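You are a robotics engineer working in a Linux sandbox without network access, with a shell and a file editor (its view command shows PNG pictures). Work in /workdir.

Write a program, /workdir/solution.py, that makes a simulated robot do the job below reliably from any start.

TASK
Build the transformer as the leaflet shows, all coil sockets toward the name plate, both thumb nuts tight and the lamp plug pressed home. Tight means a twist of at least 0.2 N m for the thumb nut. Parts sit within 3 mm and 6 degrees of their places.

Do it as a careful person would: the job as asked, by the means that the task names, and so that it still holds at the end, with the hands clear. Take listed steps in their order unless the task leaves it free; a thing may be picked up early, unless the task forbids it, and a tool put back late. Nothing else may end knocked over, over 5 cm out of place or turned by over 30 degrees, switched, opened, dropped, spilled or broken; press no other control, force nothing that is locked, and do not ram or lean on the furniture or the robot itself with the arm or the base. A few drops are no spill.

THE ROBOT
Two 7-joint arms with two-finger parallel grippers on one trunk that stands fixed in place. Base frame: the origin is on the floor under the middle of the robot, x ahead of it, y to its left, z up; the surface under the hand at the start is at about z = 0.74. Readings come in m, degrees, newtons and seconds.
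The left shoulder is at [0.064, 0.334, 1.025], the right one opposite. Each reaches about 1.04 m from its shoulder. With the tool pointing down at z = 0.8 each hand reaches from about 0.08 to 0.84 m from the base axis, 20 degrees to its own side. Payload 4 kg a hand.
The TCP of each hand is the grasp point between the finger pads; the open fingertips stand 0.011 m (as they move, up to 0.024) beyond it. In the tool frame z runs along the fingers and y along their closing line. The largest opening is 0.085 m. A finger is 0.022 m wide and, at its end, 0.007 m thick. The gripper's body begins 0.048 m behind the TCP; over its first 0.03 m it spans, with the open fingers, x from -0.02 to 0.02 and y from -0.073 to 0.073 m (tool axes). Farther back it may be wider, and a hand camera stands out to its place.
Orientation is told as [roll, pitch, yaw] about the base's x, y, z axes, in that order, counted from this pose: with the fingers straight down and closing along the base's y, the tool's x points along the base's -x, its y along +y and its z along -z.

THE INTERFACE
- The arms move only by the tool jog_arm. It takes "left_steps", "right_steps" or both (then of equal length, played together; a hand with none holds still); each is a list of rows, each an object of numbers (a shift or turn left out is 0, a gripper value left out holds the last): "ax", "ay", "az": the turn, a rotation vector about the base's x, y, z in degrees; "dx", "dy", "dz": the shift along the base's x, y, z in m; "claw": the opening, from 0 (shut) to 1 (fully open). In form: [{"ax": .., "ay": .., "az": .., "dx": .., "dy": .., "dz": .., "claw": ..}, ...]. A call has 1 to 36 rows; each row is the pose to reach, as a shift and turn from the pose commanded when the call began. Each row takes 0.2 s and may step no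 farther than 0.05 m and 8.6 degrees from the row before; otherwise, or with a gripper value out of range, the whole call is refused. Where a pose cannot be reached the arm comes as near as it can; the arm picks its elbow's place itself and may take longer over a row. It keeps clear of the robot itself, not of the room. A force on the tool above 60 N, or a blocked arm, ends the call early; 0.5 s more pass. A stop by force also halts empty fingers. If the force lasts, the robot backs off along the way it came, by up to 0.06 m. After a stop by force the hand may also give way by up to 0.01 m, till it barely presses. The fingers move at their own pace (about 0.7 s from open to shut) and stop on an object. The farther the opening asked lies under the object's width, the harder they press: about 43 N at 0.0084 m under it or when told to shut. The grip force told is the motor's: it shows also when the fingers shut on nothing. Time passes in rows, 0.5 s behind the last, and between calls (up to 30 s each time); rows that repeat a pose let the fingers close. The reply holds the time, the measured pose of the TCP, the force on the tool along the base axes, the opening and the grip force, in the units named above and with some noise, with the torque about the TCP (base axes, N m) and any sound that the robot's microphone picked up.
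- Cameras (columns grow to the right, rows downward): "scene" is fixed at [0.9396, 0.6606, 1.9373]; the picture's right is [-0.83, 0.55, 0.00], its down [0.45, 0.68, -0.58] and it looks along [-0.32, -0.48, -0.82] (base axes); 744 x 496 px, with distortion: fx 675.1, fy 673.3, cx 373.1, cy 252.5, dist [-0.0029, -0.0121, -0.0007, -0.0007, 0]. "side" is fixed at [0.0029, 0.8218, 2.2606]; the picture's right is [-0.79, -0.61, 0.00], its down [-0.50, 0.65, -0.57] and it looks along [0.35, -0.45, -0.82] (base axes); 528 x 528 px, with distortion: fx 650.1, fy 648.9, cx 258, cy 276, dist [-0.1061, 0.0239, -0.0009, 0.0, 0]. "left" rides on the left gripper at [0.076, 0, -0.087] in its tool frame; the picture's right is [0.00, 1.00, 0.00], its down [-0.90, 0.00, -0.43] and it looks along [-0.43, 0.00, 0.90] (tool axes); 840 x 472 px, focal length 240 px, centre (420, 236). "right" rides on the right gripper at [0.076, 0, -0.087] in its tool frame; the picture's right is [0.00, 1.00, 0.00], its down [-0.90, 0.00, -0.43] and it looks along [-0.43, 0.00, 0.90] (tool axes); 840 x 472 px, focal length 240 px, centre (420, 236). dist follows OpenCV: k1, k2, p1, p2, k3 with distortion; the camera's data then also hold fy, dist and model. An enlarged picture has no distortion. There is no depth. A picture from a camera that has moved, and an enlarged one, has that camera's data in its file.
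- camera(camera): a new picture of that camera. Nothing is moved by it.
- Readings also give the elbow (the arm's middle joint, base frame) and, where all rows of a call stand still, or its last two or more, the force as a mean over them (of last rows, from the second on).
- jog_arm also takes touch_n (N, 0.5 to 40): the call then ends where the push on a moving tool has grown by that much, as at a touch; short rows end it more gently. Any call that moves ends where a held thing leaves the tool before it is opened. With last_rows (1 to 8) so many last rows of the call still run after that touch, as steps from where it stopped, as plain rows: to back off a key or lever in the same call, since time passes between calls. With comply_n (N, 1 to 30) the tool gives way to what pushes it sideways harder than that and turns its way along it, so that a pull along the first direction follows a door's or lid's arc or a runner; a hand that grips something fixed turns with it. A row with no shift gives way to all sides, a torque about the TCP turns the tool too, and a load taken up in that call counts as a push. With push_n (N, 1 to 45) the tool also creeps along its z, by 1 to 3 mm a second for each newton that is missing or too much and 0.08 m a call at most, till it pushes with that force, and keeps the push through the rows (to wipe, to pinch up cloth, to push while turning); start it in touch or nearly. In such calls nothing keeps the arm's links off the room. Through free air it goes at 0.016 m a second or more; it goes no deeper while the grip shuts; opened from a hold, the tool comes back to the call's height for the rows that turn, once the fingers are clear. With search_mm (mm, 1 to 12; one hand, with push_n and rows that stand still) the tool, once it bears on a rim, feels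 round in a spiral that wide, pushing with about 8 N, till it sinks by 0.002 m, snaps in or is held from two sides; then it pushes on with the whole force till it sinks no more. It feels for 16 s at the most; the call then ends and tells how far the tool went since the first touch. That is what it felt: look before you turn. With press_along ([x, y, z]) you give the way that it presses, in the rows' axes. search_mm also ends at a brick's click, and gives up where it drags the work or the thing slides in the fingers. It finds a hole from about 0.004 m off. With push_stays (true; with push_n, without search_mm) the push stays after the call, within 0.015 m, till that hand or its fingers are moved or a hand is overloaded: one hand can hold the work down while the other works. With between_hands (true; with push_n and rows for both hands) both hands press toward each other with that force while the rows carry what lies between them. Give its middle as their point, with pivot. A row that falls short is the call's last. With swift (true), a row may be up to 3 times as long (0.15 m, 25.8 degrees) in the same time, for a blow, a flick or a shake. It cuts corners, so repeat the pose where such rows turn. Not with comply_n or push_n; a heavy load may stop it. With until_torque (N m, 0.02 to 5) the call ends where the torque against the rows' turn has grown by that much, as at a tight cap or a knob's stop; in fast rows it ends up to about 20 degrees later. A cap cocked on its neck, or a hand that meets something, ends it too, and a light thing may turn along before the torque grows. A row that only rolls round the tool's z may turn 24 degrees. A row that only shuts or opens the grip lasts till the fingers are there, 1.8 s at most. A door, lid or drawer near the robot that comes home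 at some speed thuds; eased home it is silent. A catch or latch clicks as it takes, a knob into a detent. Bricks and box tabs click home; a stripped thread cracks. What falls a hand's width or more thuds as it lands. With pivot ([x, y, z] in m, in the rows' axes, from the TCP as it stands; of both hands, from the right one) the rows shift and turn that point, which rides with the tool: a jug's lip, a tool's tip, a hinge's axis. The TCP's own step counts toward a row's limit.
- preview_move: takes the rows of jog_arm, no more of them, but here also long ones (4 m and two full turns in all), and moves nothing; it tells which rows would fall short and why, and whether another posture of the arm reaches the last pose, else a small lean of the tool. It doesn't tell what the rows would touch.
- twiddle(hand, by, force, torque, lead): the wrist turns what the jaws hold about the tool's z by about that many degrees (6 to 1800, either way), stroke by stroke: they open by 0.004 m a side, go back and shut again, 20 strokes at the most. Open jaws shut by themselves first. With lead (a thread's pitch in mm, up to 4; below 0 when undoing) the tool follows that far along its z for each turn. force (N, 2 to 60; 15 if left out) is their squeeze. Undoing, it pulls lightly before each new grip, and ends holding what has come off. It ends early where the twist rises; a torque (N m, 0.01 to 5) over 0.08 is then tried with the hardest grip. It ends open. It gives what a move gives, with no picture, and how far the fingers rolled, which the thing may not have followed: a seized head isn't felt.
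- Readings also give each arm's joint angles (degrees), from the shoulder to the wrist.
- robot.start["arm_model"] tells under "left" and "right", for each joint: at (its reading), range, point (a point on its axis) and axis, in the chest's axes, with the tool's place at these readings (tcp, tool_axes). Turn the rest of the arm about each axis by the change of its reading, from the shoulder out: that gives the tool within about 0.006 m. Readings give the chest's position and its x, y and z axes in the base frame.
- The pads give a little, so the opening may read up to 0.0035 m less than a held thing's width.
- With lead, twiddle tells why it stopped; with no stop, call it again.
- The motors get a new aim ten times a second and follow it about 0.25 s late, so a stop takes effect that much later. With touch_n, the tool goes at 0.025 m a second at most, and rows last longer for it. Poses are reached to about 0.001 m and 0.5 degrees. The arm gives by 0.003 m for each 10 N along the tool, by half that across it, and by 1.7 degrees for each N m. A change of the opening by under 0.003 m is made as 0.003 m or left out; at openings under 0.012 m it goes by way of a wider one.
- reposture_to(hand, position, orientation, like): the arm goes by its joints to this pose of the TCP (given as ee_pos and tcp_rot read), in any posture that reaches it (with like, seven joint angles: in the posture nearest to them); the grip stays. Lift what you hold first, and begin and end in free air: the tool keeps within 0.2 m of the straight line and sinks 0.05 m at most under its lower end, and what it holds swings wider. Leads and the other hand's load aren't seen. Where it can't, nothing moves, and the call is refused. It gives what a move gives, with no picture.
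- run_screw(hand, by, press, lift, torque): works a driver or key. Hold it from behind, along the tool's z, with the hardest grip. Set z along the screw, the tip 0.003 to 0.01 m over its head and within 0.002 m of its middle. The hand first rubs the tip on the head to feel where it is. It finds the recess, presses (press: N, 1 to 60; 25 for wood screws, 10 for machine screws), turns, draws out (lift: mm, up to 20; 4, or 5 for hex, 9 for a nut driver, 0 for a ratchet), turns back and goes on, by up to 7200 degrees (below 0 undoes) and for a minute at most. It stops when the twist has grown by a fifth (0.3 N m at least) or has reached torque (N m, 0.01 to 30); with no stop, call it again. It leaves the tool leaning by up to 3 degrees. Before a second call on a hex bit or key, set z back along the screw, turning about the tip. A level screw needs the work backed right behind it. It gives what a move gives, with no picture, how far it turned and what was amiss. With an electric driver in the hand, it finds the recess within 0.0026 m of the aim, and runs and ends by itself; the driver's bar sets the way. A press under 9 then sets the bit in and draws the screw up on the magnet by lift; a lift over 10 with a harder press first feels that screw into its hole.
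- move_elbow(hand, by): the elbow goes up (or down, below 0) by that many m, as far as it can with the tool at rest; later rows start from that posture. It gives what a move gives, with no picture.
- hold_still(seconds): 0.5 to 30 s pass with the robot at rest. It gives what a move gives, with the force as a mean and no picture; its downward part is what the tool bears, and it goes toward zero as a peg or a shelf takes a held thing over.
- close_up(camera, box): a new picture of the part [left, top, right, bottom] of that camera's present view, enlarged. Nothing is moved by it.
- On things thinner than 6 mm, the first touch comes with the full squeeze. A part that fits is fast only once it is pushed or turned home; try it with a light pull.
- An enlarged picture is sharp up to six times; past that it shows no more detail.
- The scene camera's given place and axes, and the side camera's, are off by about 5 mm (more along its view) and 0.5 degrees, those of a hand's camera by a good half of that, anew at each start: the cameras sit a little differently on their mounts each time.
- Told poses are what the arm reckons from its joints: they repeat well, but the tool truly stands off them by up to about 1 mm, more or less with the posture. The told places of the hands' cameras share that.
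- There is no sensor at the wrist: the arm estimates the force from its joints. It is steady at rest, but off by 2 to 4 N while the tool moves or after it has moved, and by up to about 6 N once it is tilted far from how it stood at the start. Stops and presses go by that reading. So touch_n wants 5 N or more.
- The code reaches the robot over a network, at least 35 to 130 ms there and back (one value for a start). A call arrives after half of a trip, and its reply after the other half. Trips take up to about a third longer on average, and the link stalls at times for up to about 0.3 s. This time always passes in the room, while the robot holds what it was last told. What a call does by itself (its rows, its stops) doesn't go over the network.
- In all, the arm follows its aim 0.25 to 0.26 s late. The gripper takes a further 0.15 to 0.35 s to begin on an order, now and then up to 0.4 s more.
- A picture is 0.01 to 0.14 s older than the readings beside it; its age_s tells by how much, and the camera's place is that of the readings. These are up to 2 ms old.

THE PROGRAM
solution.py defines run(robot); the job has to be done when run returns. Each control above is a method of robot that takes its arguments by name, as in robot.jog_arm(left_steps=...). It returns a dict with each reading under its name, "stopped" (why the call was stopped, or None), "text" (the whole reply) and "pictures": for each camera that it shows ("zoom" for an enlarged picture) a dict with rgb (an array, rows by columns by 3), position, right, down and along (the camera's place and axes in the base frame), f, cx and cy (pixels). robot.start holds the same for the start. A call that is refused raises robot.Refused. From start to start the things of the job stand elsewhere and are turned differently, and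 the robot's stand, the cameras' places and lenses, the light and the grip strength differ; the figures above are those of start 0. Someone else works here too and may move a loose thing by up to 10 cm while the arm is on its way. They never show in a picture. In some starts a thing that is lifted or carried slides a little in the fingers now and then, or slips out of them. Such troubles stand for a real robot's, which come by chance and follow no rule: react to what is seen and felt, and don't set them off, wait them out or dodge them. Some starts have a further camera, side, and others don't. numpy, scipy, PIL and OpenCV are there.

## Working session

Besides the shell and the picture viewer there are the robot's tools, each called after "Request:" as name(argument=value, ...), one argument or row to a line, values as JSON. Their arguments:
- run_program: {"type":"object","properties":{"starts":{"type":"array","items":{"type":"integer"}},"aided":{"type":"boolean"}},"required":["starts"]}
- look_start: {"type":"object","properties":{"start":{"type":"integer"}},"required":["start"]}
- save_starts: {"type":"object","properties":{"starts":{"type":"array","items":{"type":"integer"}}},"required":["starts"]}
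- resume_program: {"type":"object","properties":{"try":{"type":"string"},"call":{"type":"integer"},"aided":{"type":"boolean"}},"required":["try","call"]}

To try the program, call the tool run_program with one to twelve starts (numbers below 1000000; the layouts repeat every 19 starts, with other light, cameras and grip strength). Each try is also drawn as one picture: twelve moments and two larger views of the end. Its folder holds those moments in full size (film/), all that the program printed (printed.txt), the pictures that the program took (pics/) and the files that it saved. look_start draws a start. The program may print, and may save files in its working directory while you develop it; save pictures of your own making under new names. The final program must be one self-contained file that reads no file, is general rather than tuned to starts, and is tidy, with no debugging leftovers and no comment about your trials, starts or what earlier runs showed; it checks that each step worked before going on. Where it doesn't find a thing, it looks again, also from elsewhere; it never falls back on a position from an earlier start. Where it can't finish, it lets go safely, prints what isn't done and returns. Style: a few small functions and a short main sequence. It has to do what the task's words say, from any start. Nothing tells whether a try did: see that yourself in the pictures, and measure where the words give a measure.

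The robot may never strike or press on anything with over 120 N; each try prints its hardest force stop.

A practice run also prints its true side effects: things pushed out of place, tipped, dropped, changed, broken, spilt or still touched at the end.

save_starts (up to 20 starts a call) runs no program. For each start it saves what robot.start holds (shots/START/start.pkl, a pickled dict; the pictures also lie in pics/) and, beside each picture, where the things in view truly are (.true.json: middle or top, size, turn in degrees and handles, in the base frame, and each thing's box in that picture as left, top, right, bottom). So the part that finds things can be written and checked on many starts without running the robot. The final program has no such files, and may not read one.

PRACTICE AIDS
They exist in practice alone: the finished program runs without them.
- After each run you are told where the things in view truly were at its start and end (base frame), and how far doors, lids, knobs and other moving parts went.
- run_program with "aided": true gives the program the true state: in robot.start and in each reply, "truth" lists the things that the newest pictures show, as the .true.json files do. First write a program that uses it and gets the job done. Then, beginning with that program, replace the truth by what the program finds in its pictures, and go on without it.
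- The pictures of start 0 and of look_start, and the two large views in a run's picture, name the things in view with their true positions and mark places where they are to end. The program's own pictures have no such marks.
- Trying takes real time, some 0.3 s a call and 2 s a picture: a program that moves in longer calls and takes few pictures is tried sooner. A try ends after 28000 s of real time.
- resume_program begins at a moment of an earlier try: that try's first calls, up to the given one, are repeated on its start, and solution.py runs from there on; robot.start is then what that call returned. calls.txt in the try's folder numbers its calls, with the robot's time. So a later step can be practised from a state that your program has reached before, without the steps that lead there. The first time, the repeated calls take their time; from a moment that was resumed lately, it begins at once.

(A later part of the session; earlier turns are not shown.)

```bash
cd /workdir && cat dev/log.py dev/build.sh dev/sum.sh dev/resume.sh dev/replay.py dev/ev1.py dev/pl.py dev/truth.py dev/sv.py; ls runs; ls runs/016_start1 | head -30; du -sh runs shots; df -h . | tail -1
```

```text
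# ---- dev logging
import pickle, time, json, warnings; warnings.simplefilter("ignore")
np.set_printoptions(precision=2,suppress=True,linewidth=220)
_LOG=open('log.txt','w'); _N=[0]; _T0=time.time(); _SAVE=[True]
def log(*a):
    print(*a,file=_LOG,flush=True)
def ps(T): return f"{(T[:3,3]*1000).round(1)} {Rotation.from_matrix(T[:3,:3]).as_euler('xyz',degrees=True).round(2)}"
def tp(T): return ps(T@DOWN)
_call=Arm.call
def call(self,control,**k):
    r=_call(self,control,**k); _N[0]+=1
    rows=k.get(self.name+'_steps'); opt={a:b for a,b in k.items() if not a.endswith('_steps') and a not in('like','position','orientation')}
    extra=[l for l in self.state['text'].split('\n') if not l.startswith(('t:','left_','right_','chest','left joints','right joints','stops so far'))]
    log(f"  #{_N[0]} t{self.state['t']} {self.name[0]} {control[:4]}{len(rows) if rows else ''} {opt or ''} -> {tp(self.pose)} F{self.read('ft_force')} M{self.read('moment')} g{self.gap*1000:.1f}/{self.read('finger_force')} q{self.read('joint angles').round().astype(int).tolist()}",*[e[:150] for e in extra],'|S' if r else '')
    return r
Arm.call=call
_look=Arm.look
def look(self,points=None):
    v=_look(self,points); _N[0]+=1; v.n=_N[0]; log(f"  #{_N[0]} look {self.name} f={v.f:.0f}"); return v
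Arm.look=look
def overlay(sight,x,img=None):
    view,shape,place,covers=sight; pose,eye=place(x),view.pose[:3,3]
    img=np.ascontiguousarray(view.rgb[:,:,::-1].astype(np.uint8)) if img is None else img
    seen=np.flatnonzero(shape.seen_from(carry(inv(pose),eye)))
    for cover,at in covers: seen=seen[~cover.hides(carry(inv(at)@pose,shape.points[seen]),carry(inv(at),eye))]
    for u in view.pixels(carry(pose,shape.points[seen])):
        if abs(u).max()<5000: cv2.circle(img,(int(round(u[0]*8)),int(round(u[1]*8))),7,(255,0,255),-1,cv2.LINE_AA,3)
    return img
def sname(shape):
    for n,v in globals().items():
        if v is shape or isinstance(v,Kind) and v.shape is shape: return n
    return 'X'
_fit=fit; _BEST={}
def fit(sights,spread):
    t=time.time(); x,q=_fit(sights,spread)
    log(f"     fit {'+'.join(sname(s.shape) for s in sights)} q={q:.2f} x={x} n={len(gather(sights,x,0.5)[0])} {time.time()-t:.1f}s")
    for s in sights:
        key=f"f{getattr(s.view,'n',0):03d}_{sname(s.shape)}"
        if _SAVE[0] and q>=_BEST.get(key,0)-0.03: _BEST[key]=q; cv2.imwrite(key+'.jpg',overlay(s,x),[1,90])
    return x,q

_plan=plan
def plan(bench,name):
    t=time.time(); g,goal=_plan(bench,name); log(f"   plan {name} at {ps(bench.loose[name])}: {g.arm.name} w{g.width*1000:.0f} {tp(g.pose)} -> {tp(goal@inv(g.hold))} {time.time()-t:.1f}s"); return g,goal
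_fp=find_parts
def find_parts(bench,arm,views):
    pickle.dump([(v.rgb.astype(np.uint8),v.f,v.centre,v.hand,v.pose) for v in views]+[arm.base,bench.leaflet],open(f'survey{_N[0]}.pkl','wb')); _fp(bench,arm,views)
    log('   found',{n[:7]:(carry(p,STEPS[n].kind.shape.middle)[:2]*1000).round().astype(int).tolist() for n,p in bench.loose.items()})

def print(*a,file=None,flush=False,_p=print):
    if file is None: _p('>>',*a,file=_LOG,flush=True)
    _p(*a,file=file,flush=flush)
_REC=[]
_fit_pose=fit_pose
def fit_pose(view,shape,pose,spread,covers=(),axes=LEVEL):
    r=_fit_pose(view,shape,pose,spread,covers,axes)
    _REC.append(dict(n=view.n,f=view.f,centre=view.centre,hand=view.hand,pose=view.pose,gap=view.gap,shape=sname(shape),guess=pose,spread=spread,covers=[(sname(s),p) for s,p in covers],axes=axes,result=r))
    pickle.dump(_REC,open('fits.pkl','wb')); return r
_look2=Arm.look
def look(self,points=None):
    v=_look2(self,points); v.gap=self.gap; cv2.imwrite(f'v{v.n:03d}.png',v.rgb[:,:,::-1].astype(np.uint8),[16,1]); return v
Arm.look=look
def checkpoint(b):
    d=dict(arms=[{k:v for k,v in vars(a).items() if k!='robot'} for a in b.arms],bench={k:v for k,v in vars(b).items() if k not in('arms','held')},n=_N[0],
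           held=b.held and (b.held[0],b.arms.index(b.held[1].arm),tuple(b.held[1][1:])))
    pickle.dump(d,open(f'ck{_N[0]}.pkl','wb')); log('checkpoint',_N[0])
def restore(robot):
    d=pickle.loads(_CK); b=Bench.__new__(Bench); vars(b).update(d['bench']); b.arms=[]; _N[0]=d['n']
    for v in d['arms']:
        a=Arm.__new__(Arm); vars(a).update(v); a.robot=robot; b.arms.append(a)
        if a.name+'_ee_pos' in robot.start: a.state=robot.start
    b.held=d['held'] and (d['held'][0],Grasp(b.arms[d['held'][1]],*d['held'][2]))
    return b

_bi=build_in
def build_in(b,n):
    log('==',n); checkpoint(b); _bi(b,n); log('built',n,ps(b.built[n]))
_sis=see_in_seat
def see_in_seat(b,n):
    r=_sis(b,n); log('   in seat',ps(inv(seat_of(n))@r[1])); checkpoint(b); return r
#!/bin/bash
cd /workdir; cat src/*.py > solution.py; cp solution.py dev/sol.py
for f in "$@"; do cat dev/$f.py >> solution.py; done
python3 -c "import ast;ast.parse(open('solution.py').read())"
#!/bin/bash
for d in /workdir/runs/$1_*; do echo "--- $(basename $d) $(grep -E '^  #.* t[0-9]' $d/log.txt | tail -1 | cut -d' ' -f3-4) built $(grep -c '^built' $d/log.txt)"; grep -E "^>>|\|S" $d/log.txt | grep -v "torque asked" | sed -E 's/ q\[[^]]*\]//; s/ M\[[^]]*\]//; s/the force on the tool changed.*/touch/' | cut -c1-${2:-230}; done
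#!/bin/bash
# resume.sh ckpath tails...
cd /workdir; ck=$1; shift
dev/build.sh log "$@"
python3 - "$ck" <<'P'
import sys,base64,zlib,pickle
d=pickle.load(open(sys.argv[1],'rb'))
for a in d['arms']:
    a['state']={k:v for k,v in a['state'].items() if k not in('pictures','arm_model','truth')}
open('/workdir/solution.py','a').write("\nimport base64,zlib\nopen('ck.pkl','wb').write(zlib.decompress(base64.b64decode(%r)))\n"%base64.b64encode(zlib.compress(pickle.dumps(d))).decode() if False else "\nimport base64,zlib\n_CK=zlib.decompress(base64.b64decode(%r))\n"%base64.b64encode(zlib.compress(pickle.dumps({**d,'arms':[{**a,'wide':{**a['wide'],'rgb':a['wide']['rgb']*0}} for a in d['arms']]}))).decode())
P
import pickle,sys,glob,time,collections,numpy as np,cv2
def load(subs=()):
    src=''.join(open(f).read() for f in sorted(glob.glob('/workdir/src/*.py')))
    for a,b in subs:
        assert a in src,a; src=src.replace(a,b)
    g={'__name__':'sol'}; exec(src,g); return g
def records(pat):
    for d in sorted(glob.glob('/workdir/runs/'+pat)):
        try: R=pickle.load(open(d+'/fits.pkl','rb'))
        except FileNotFoundError: continue
        for r in R: r['dir']=d; yield r
_V={}
def view(g,r):
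    key=(r['dir'],r['n'])
    if _V.get('k')!=key:
        T=r['hand']@g['CAMERA']; pic=dict(rgb=cv2.imread(f"{r['dir']}/v{r['n']:03d}.png")[:,:,::-1],f=r['f'],cx=r['centre'][0]+.5,cy=r['centre'][1]+.5,position=T[:3,3],right=T[:3,0],down=T[:3,1],along=T[:3,2])
        _V['k']=key; _V['pic']=pic
    return g['View'](_V['pic'],np.linalg.inv(r['hand'])@r['pose'],r['gap'])
def shape(g,n): s=g[n]; return s.shape if hasattr(s,'colour') else s
def refit(g,r,guess=None,spread=None):
    return g['fit_pose'](view(g,r),shape(g,r['shape']),r['guess'] if guess is None else guess,r['spread'] if spread is None else spread,[(shape(g,n),p) for n,p in r['covers']],r['axes'])
def delta(g,r,pose,guess=None):
    guess=r['guess'] if guess is None else guess
    m=np.r_[shape(g,r['shape']).middle,1]; return np.r_[(pose@m-guess@m)[:3]*1000,g['turn_of'](pose@np.linalg.inv(guess))]
from replay import *
np.set_printoptions(precision=2,suppress=True,linewidth=200)
C="count = max(1, round(np.linalg.norm(way) / pitch))"
NULL=("    return settle(sights, search(sights, x, np.minimum(spread, spread / 4 + 0.2)), spread)","    return max(settle(sights, search(sights, x, np.minimum(spread, spread / 4 + 0.2)), spread), settle(sights, 0 * x, spread), key=lambda r: r[1])")
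W="weights = pulls.max(1) * 30 *"
V={'old':[], 'null':[NULL],'cap16':[NULL,(C,"count = max(1, round(min(np.linalg.norm(way), 0.024 if pitch<0.004 else 9) / pitch))")],
 'cap16w8':[NULL,(C,"count = max(1, round(min(np.linalg.norm(way), 0.024 if pitch<0.004 else 9) / pitch))"),(W,"weights = pulls.max(1) * 8 *")]}
R=list(records('016*'))
for vn,subs in V.items():
    g=load(subs); S=collections.defaultdict(list); last={}; tab=collections.defaultdict(list)
    for r in R:
        sp=tuple(r['spread']); k=(r['dir'],r['shape'])
        if sp==g['IN_HAND']:
            if k in last and last[k][0]>r['n']-8:
                p,q=refit(g,r,last[k][1]); S['hover',r['shape']].append(np.r_[delta(g,r,p,last[k][1]),q])
            else:
                p,q=refit(g,r); S['pick',r['shape']].append(np.r_[delta(g,r,p),q]); last[k]=(r['n'],p)
        elif sp in(g['GUIDED'],g['LAID']) and last.get('n')!=(k,r['n']):
            last['n']=(k,r['n']); p,q=refit(g,r); d=delta(g,r,p)
            if q>0.55: S['seat',r['shape']].append(np.r_[d,q])
        elif sp==g['ON_TABLE'] and r['shape'] in('RED','GREEN','YELLOW','PLUG'): tab[r['shape'],r['dir'],r['n']].append(refit(g,r)[1])
    print('=====',vn)
    for k in sorted(S):
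        a=np.array(S[k]); print(f"{k[0]:5} {k[1]:6}",len(a),'rms',np.sqrt((a[:,[0,1,2,4]]**2).mean(0)),'max',abs(a[:,[0,1,2,4]]).max(0),'q %.2f'%a[:,6].min())
    print({s:[round(float(np.diff(sorted(v))[-1]),2) for k,v in tab.items() if k[0]==s and max(v)>.3] for s in('RED','GREEN','YELLOW','PLUG')})
import pickle,sys,glob,time,re
sys.path.insert(0,'/workdir/dev')
from sol import *
from truth import layout
np.set_printoptions(precision=0,suppress=True,linewidth=200)
class R: pass
TN={'horseshoe core':'core','iron yoke':'yoke'}
def make(s):
    r=R(); r.start=dict(pickle.load(open(f'/workdir/shots/{s}/start.pkl','rb'))); b=Bench(r); L=layout(s)
    lf=[t for t in L if 'transformer leaflet' in t['name']]; res=[t for t in L if t['name']=='blue resistor']; h=[t for t in L if t['name']=='lamp holder']
    KN={1:(.635,.04),2:(.585,-.11),9:(.61,-.01),15:(.61,-.01),16:(.61,-.01)}
    c=KN[s] if s in KN else np.array(h[0]['centre'])+(-.055,.28,0) if h else np.array(res[0]['centre'])+(.098,-.617,0)
    for a in b.arms:
        a.base=frame((c[0],c[1],.74)); r.start[a.name+'_ee_pos']=a.home[:3,3]; r.start[a.name+'_tcp_rot']=[0,0,180]
    b.holder=frame((c[0]+.055,c[1]-.28,.74))
    LF={0:(850,-68,1),1:(843,118,-5),2:(792,-165,2),3:(774,-185,8),4:(850,50,-1),5:(781,-60,0),6:(792,-167,2),7:(790,100,-4),8:(849,-60,1),12:(857,140,-3),14:(840,130,9)}
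    if s in LF: b.leaflet=frame((LF[s][0]*MM,LF[s][1]*MM,.74),LF[s][2]*Z)@frame(turn=90*X)
    if lf: b.leaflet=frame((*lf[0]['centre'][:2],.74),(lf[0]['yaw']+90)*Z)@frame((-.097,0,0),90*X)
    nuts=sorted([t for t in L if t['name']=='thumb nut' and abs(t['centre'][1])<.5],key=lambda t:t['centre'][1])
    for t in L:
        n=TN.get(t['name'],t['name'])
        if n=='thumb nut': n='right nut' if t is nuts[0] else 'left nut'
        if n in STEPS: k=STEPS[n].kind; b.loose[n]=lying(k.shape,k.rests[0],np.array([*t['centre'][:2],.74]),t['yaw']+90)
    return b
def desc(g,goal):
    at=goal@inv(g.hold); f=lambda T:f"{heading(T[:,1])-90:.0f}/{np.degrees(np.arccos(-T[2,2].clip(-1,1))):.0f}"
    return f"{g.arm.name[0]}{g.width*1000:.0f}:{f(g.pose)}>{f(at)}"
if __name__=='__main__':
  for s in range(19):
    b=make(s); out=[]; t=time.time()
    for n in STEPS:
        if n not in b.loose: out.append(n+' unseen'); b.built[n]=seat_of(n); continue
        try:
            g,goal=plan(b,n); d=desc(g,goal)
            if apart(goal,g.arm.base@seat_of(n))[0]>.005:
                b.loose[n]=goal; g,goal=plan(b,n); d='*'+d+'+'+desc(g,goal)
        except Setback as e: d='FAIL'
        out.append(n[:3]+' '+d); del b.loose[n]; b.built[n]=seat_of(n)
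    print(s,'leaf' if b.leaflet is not None else '',' '.join(out),f'{time.time()-t:.1f}s')
import json,glob,numpy as np
def layout(s):
    out={}
    for f in sorted(glob.glob(f'/workdir/shots/{s%19}/pics/*.true.json')):
        for t in json.load(open(f))['things']: out[(t['name'],tuple(t['centre']))]=t
    return list(out.values())
import pickle,sys,glob,time,re
sys.path.insert(0,'/workdir/dev')
from sol import *
from truth import layout
np.set_printoptions(precision=1,suppress=True,linewidth=200)
def looks_of(views,base,things):
    out=[]
    for v in views:
        area=open_table(v,base,things); out.append((v,area,colour_masks(v,area)))
    return out
TN={'core':'horseshoe core','yoke':'iron yoke','left nut':'thumb nut','right nut':'thumb nut','holder':'lamp holder'}
for d in sorted(glob.glob('/workdir/runs/00[89]*/views.pkl')):
    s=int(re.search(r'start(\d+)',d)[1]); t=time.time()
    V=[View(p,CAMERA,0.085) for k,n,p in pickle.load(open(d,'rb')) if k=='survey']
    looks=looks_of(V,frame((0.62,0,0.74)),[])
    fs=[sheet_foot(v,m['light'],0.74) for v,a,m in looks]; leaf=max(fs,key=lambda f:f[0])[1]; print([(round(float(l),3),(p[:2,3]*1000).round().tolist()) for l,p in fs if l])
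    looks=looks_of(V,frame((0.62,0,0.74)),[(LEAFLET,leaf)])
    base=max([p for v,a,m in looks for sc,p in spot(v,m['grey'],BASE,0.74)],key=lambda p:agreement(looks,BASE,p))
    looks=looks_of(V,base,[(LEAFLET,leaf),(BASE.shape,base)])
    kinds={n:st.kind for n,st in STEPS.items()}|{'holder':HOLDER}
    c=[(agreement(looks,k,p),sc,n,p) for n,k in kinds.items() for v,a,m in looks for sc,p in spot(v,m[k.colour],k,0.74)]
    c.sort(key=lambda x:-x[0]-x[1]); got={}
    line=f'{s}: '
    rej=[]
    for ag,sc,n,p in c:
        if clearance(kinds[n].shape,p,[(kinds[m].shape,q) for m,q in got.items()])>-0.002:
            if n in got: n!='left nut' and rej.append((n,round(ag+sc,2),(p[:2,3]*1000).round().tolist())); continue
            got[n]=p; mid=carry(p,kinds[n].shape.middle)
            tr=[x for x in layout(s) if x['name']==TN.get(n,n)]
            if tr:
                tr=min(tr,key=lambda x:np.linalg.norm(mid-x['centre'])); e=np.linalg.norm((mid-tr['centre'])[:2])*1000
                yaw=heading(p[:,1])-90; ey=(yaw-tr['yaw']-90+45)%90-45
            else: e=ey=-1
            if e>12 or 'plug' in n: line+=f'{n[:6]} {ag:.2f}/{sc:.2f} e{e:.0f},{ey:.0f} | '
    print(line,[(a,float(b),c) for a,b,c in rej[:3]],round(time.time()-t,1))
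002_start0
003_start0
004_start0
005_start0
006_start0
007_start0
008_start0
008_start1
008_start12
008_start14
008_start4
008_start8
009_start0
009_start12
009_start2
009_start3
009_start5
009_start6
009_start7
010_start0
011_start0
012_start0
013_start0
014_start0
015_start1
015_start2
016_start1
016_start2
016_start3
016_start4
calls.txt
ck116.pkl
ck132.pkl
ck144.pkl
ck146.pkl
ck166.pkl
ck194.pkl
ck214.pkl
ck234.pkl
ck237.pkl
ck257.pkl
ck26.pkl
ck260.pkl
ck279.pkl
ck282.pkl
ck46.pkl
ck66.pkl
ck82.pkl
ck98.pkl
f008_PADS.jpg
f009_BASE.jpg
f012_PADS.jpg
f013_BASE.jpg
f021_PADS.jpg
f022_BASE.jpg
f025_PADS.jpg
f026_BASE.jpg
f031_CORE.jpg
f036_CORE.jpg
f040_BASE.jpg
1.4G	runs
116M	shots
/dev/vda        252G  2.9G   79G   4% /
```

View /workdir/start0/pics/000_scene.png

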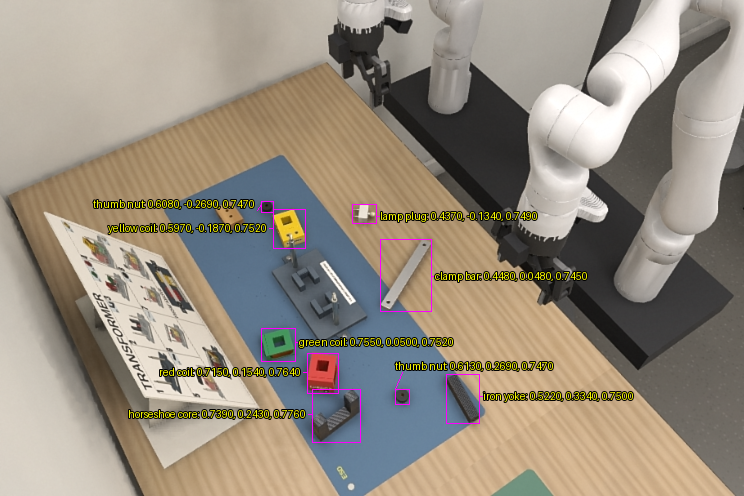

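```bash
cd /workdir && ls runs/016_start1 | grep -v -E '^(f[0-9]|v[0-9]|ck)' ; grep -n "lamp plug" runs/016_start1/log.txt | head; sed -n '/== lamp plug/,$p' runs/016_start1/log.txt | sed -E 's/ q\[[^]]*\]//' | cut -c1-220 | head -60
```

```text
calls.txt
film
film.png
fits.pkl
log.txt
pics
printed.txt
solution.py
survey144.pkl
survey234.pkl
survey257.pkl
survey26.pkl
survey279.pkl
386:== lamp plug
388:   plan lamp plug at [654.9 -89.4 748.2] [112.5 -90.    0. ]: right w38 [ 664.3 -112.1  762.5] [  0.   45.  -67.5] -> [580.6   5.6 843.4] [  0.03 -44.75   0.02] 0.1s
398:   plan lamp plug at [654.6 -92.  747.8] [-15.3  -89.99 132.74]: right w38 [ 665.9 -113.8  762.5] [ -0.    45.   -62.56] -> [580.2   5.6 843.4] [  0.03 -44.75   0.02] 0.0s
431:>> lamp plug: the right hand didn't get through: it fell short
446:== lamp plug
465:>> lamp plug: the left hand didn't get through: stopped in row 7 (left hand): the held thing left the tool; the commanded pose is now the measured one
480:== lamp plug
499:>> lamp plug: the right hand didn't get through: it fell short
513:== lamp plug
== lamp plug
checkpoint 194
   plan lamp plug at [654.9 -89.4 748.2] [112.5 -90.    0. ]: right w38 [ 664.3 -112.1  762.5] [  0.   45.  -67.5] -> [580.6   5.6 843.4] [  0.03 -44.75   0.02] 0.1s
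  #195 t800.6 l jog_22  -> [ 314.2  476.1 1044.3] [  0.4   0.1 178.1] F[-0.9 -1.2  0. ] M[ 0.23 -0.22  0.13] g84.8/0.1 
  #196 t802.3 l jog_6  -> [ 299.7  500.2 1050. ] [  0.2  -0.3 179.9] F[ 0.2 -1.3 -1.2] M[ 0.11 -0.06 -0.01] g84.8/0.1 
  #197 t807.4 r jog_22  -> [ 663.9 -111.9  832. ] [ -0.4  45.  -68.1] F[-3.1 -0.8  2.5] M[ 0.01 -0.39 -0.44] g85.3/0.2 
  #198 t808.7 r jog_4  -> [ 664.3 -112.3  832.7] [ -0.3  45.  -68.1] F[-2.9 -1.2  2.9] M[ 0.01 -0.34 -0.51] g85.3/0.1 
  #199 look right f=1032
     fit PLUG q=0.75 x=[ 0.52 -2.22 -0.43 -0.01 -0.    4.94] n=177 0.0s
     fit PLUG q=0.24 x=[-3.19  6.28 -0.04 -0.01 -0.01  5.62] n=176 0.0s
     fit PLUG q=0.39 x=[ 0.16 -1.52 -0.24 -0.   -0.01  4.91] n=226 0.0s
     fit PLUG q=0.25 x=[-3.59  6.04 -0.04 -0.   -0.01  5.69] n=176 0.0s
   plan lamp plug at [654.6 -92.  747.8] [-15.3  -89.99 132.74]: right w38 [ 665.9 -113.8  762.5] [ -0.    45.   -62.56] -> [580.2   5.6 843.4] [  0.03 -44.75   0.02] 0.0s
  #200 t811.6 r jog_7  -> [ 665.8 -113.3  797. ] [ -0.   45.  -62.5] F[-2.8 -0.6  4. ] M[-0.15 -0.4  -0.23] g56.5/0.1 
  #201 t814.9 r jog_14 {'touch_n': 10} -> [ 665.6 -113.9  763. ] [ -0.   45.  -62.5] F[-2.4  0.1  4.2] M[-0.29 -0.35 -0.19] g56.5/0.1 
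  #202 t816.9 r jog_4  -> [ 665.6 -113.9  763.2] [ -0.   45.  -62.5] F[-2.5  0.1  4.7] M[-0.29 -0.36 -0.18] g38.0/42.5 
  #203 look right f=953
     fit PLUG q=0.83 x=[-1.87 -0.17  3.31 -0.25 -0.79 -0.08] n=155 0.0s
  #204 t818.8 r jog_6  -> [ 666.1 -114.   788.4] [ -0.   45.  -62.5] F[-3.1 -0.4  1.1] M[ 0.07 -0.34 -0.45] g38.0/41.5 
  #205 t820.1 r jog_4  -> [ 665.8 -114.   797.9] [ -0.   45.  -62.5] F[-3.2  0.2  0.6] M[-0.01 -0.34 -0.47] g38.0/42.2 
  #206 t825.4 r jog_22  -> [576.3   5.4 889.5] [ -0.6 -43.7   0.1] F[-4.7 -0.8  0.8] M[ 0.1  -0.18  0.13] g38.0/42.4 
  #207 t826.7 r jog_4  -> [576.3   5.4 889.4] [ -0.6 -43.7   0.1] F[-4.7 -0.4  0.5] M[ 0.08 -0.23  0.13] g38.0/42.5 
  #208 look right f=550
     fit PLUG q=0.55 x=[ 1.73  0.16 -1.59  0.04 -2.4  -0.09] n=172 0.0s
     fit YELLOW q=0.92 x=[ 0.88  0.36  0.55  0.07 -0.31 -0.1 ] n=247 0.1s
  #209 t828.7 r jog_6  -> [580.4   6.6 866.3] [  0.5 -42.2  -0.4] F[-4.4 -0.5  1.3] M[ 0.17 -0.32  0.09] g38.0/42.0 
  #210 t831.0 r jog_9 {'touch_n': 18} -> [580.7   6.7 855.1] [ -0.3 -42.    0.1] F[-5.  -0.4  7.5] M[ 0.   -0.27  0.08] g38.0/42.4 
  #211 t833.2 r jog_4  -> [580.7   6.8 855.3] [ -0.3 -42.1   0.1] F[-3.4  0.4  1.6] M[ 0.   -0.21  0.04] g46.8/0.0 
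  #212 t835.6 r jog_9  -> [580.6   6.5 902.4] [ -0.3 -42.1   0.1] F[-3.5 -0.8 -1. ] M[ 0.11 -0.47  0.05] g46.8/0.0 
  #213 t839.2 r jog_12  -> [594.8   5.9 909.1] [ -0.2   0.1 -15. ] F[-1.9  0.2  0.9] M[ 0.01 -0.15 -0.07] g85.3/0.1 
  #214 look right f=794
     fit YELLOW q=0.84 x=[-0.65  0.62  0.68  0.02 -0.35 -0.28] n=168 0.0s
     fit PLUG q=0.43 x=[-0.22  0.38 -5.46 -0.02 -0.34  0.19] n=89 0.0s
     fit PLUG q=0.87 x=[0.86 0.23 6.77 0.07 0.77 0.02] n=120 0.0s
     fit PLUG q=0.87 x=[0.85 0.23 1.84 0.14 0.74 0.06] n=120 0.0s
     fit PLUG q=0.87 x=[ 0.83  0.23 -3.07  0.13  0.73  0.06] n=120 0.0s
   in seat [ 0.7  0.2 11.8] [0.06 0.77 0.02]
checkpoint 214
  #215 t842.3 r jog_7  -> [596.2   5.7 919.9] [ -0.2   0.1 -15. ] F[-1.6  1.   0.7] M[-0.11 -0.21 -0.02] g18.5/0.0 
  #216 t845.5 r jog_13 {'touch_n': 6} -> [596.6   5.9 886.7] [  0.2  -0.  -14.9] F[-1.4  0.8  3.9] M[-0.01 -0.12  0.1 ] g18.5/0.2 
  #217 t848.4 r jog_12 {'push_n': 15, 'press_along': [0, 0, -1]} -> [595.9   6.1 868.5] [  0.3  -0.  -15. ] F[-4.9  0.1 13.5] M[-0.11  0.04 -0.04] g18.9/1.2 
  #218 t851.4 r jog_12 {'push_n': 25, 'press_along': [0, 0, -1]} -> [595.5   6.7 862.8] [  0.2  -0.2 -15.1] F[-8.1 -2.9 24.8] M[-0.32  0.14 -0.03] g18.9/3.0 heard: snap 
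  #219 t854.3 r jog_12 {'push_n': 35, 'press_along': [0, 0, -1]} -> [595.4   6.1 862.5] [  0.2  -0.7 -15.3] F[-12.3  -5.9  34.4] M[-0.42  0.03 -0.06] g16.8/7.2 
  #220 t857.3 r jog_12 {'push_n': 45, 'press_along': [0, 0, -1]} -> [595.4   6.1 862.5] [  0.3  -0.8 -15.3] F[-16.8  -7.9  44.8] M[-0.49  0.13 -0.08] g16.8/7.2 
  #221 t859.4 r jog_8  -> [596.4   5.4 872.3] [ -0.    0.  -14.8] F[-3.  -0.3  0.7] M[ 0.06 -0.38 -0.02] g18.1/0.0 
>> lamp plug: the right hand didn't get through: it fell short
  #222 t861.0 r jog_4  -> [596.4   5.4 872.3] [ -0.    0.  -14.8] F[-3.1 -0.3  0.7] M[ 0.06 -0.39 -0.02] g27.3/0.0 
  #223 t863.3 r jog_9  -> [596.5   5.5 922.1] [ -0.    0.  -14.8] F[-1.5  0.8  0.4] M[ 0.   -0.16 -0.1 ] g27.3/0.1 
  #224 t869.5 r jog_22  -> [ 471.6 -155.5 1028.3] [   0.1    0.1 -165.8] F[-1.5  0.9  0.9] M[-0.05 -0.16 -0.01] g84.8/0.1 
  #225 t871.4 r jog_7  -> [ 459.6 -170.  1038.9] [  0.1   0.1 179.8] F[-1.5  0.2  0.8] M[ 0.1  -0.06 -0.06] g84.8/0.0 
  #226 look right f=240
  #227 t874.7 r jog_13  -> [ 660.2 -169.9 1038.5] [  0.   14.7 179.8] F[-3.4  0.5 -0.4] M[-0.21 -0.46 -0.06] g84.8/0.0 
  #228 look right f=240
  #229 t879.8 r jog_22  -> [ 300.4 -499.8 1050.1] [  -0.1    0.1 -179.7] F[-0.6  0.4  2. ] M[ 0.    0.08 -0.12] g84.8/0.1 
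  #230 t880.5 r jog_1  -> [ 300.4 -499.8 1050.1] [  -0.1    0.1 -179.7] F[-0.7  0.4  2.1] M[-0.01  0.08 -0.11] g84.8/0.1 
  #231 t884.9 l jog_19  -> [ 460.1  169.7 1039.4] [ -0.1   0.1 179.9] F[-2.3  0.1 -0.5] M[ 0.01 -0.28  0.1 ] g84.8/0.0 
  #232 look left f=240
  #233 t888.1 l jog_13  -> [ 660.2  170.3 1040.1] [  0.1  15.  179.9] F[-0.6  0.1  0.8] M[-0.26 -0.02 -0.01] g84.8/0.1 
  #234 look left f=240
   found {}
```

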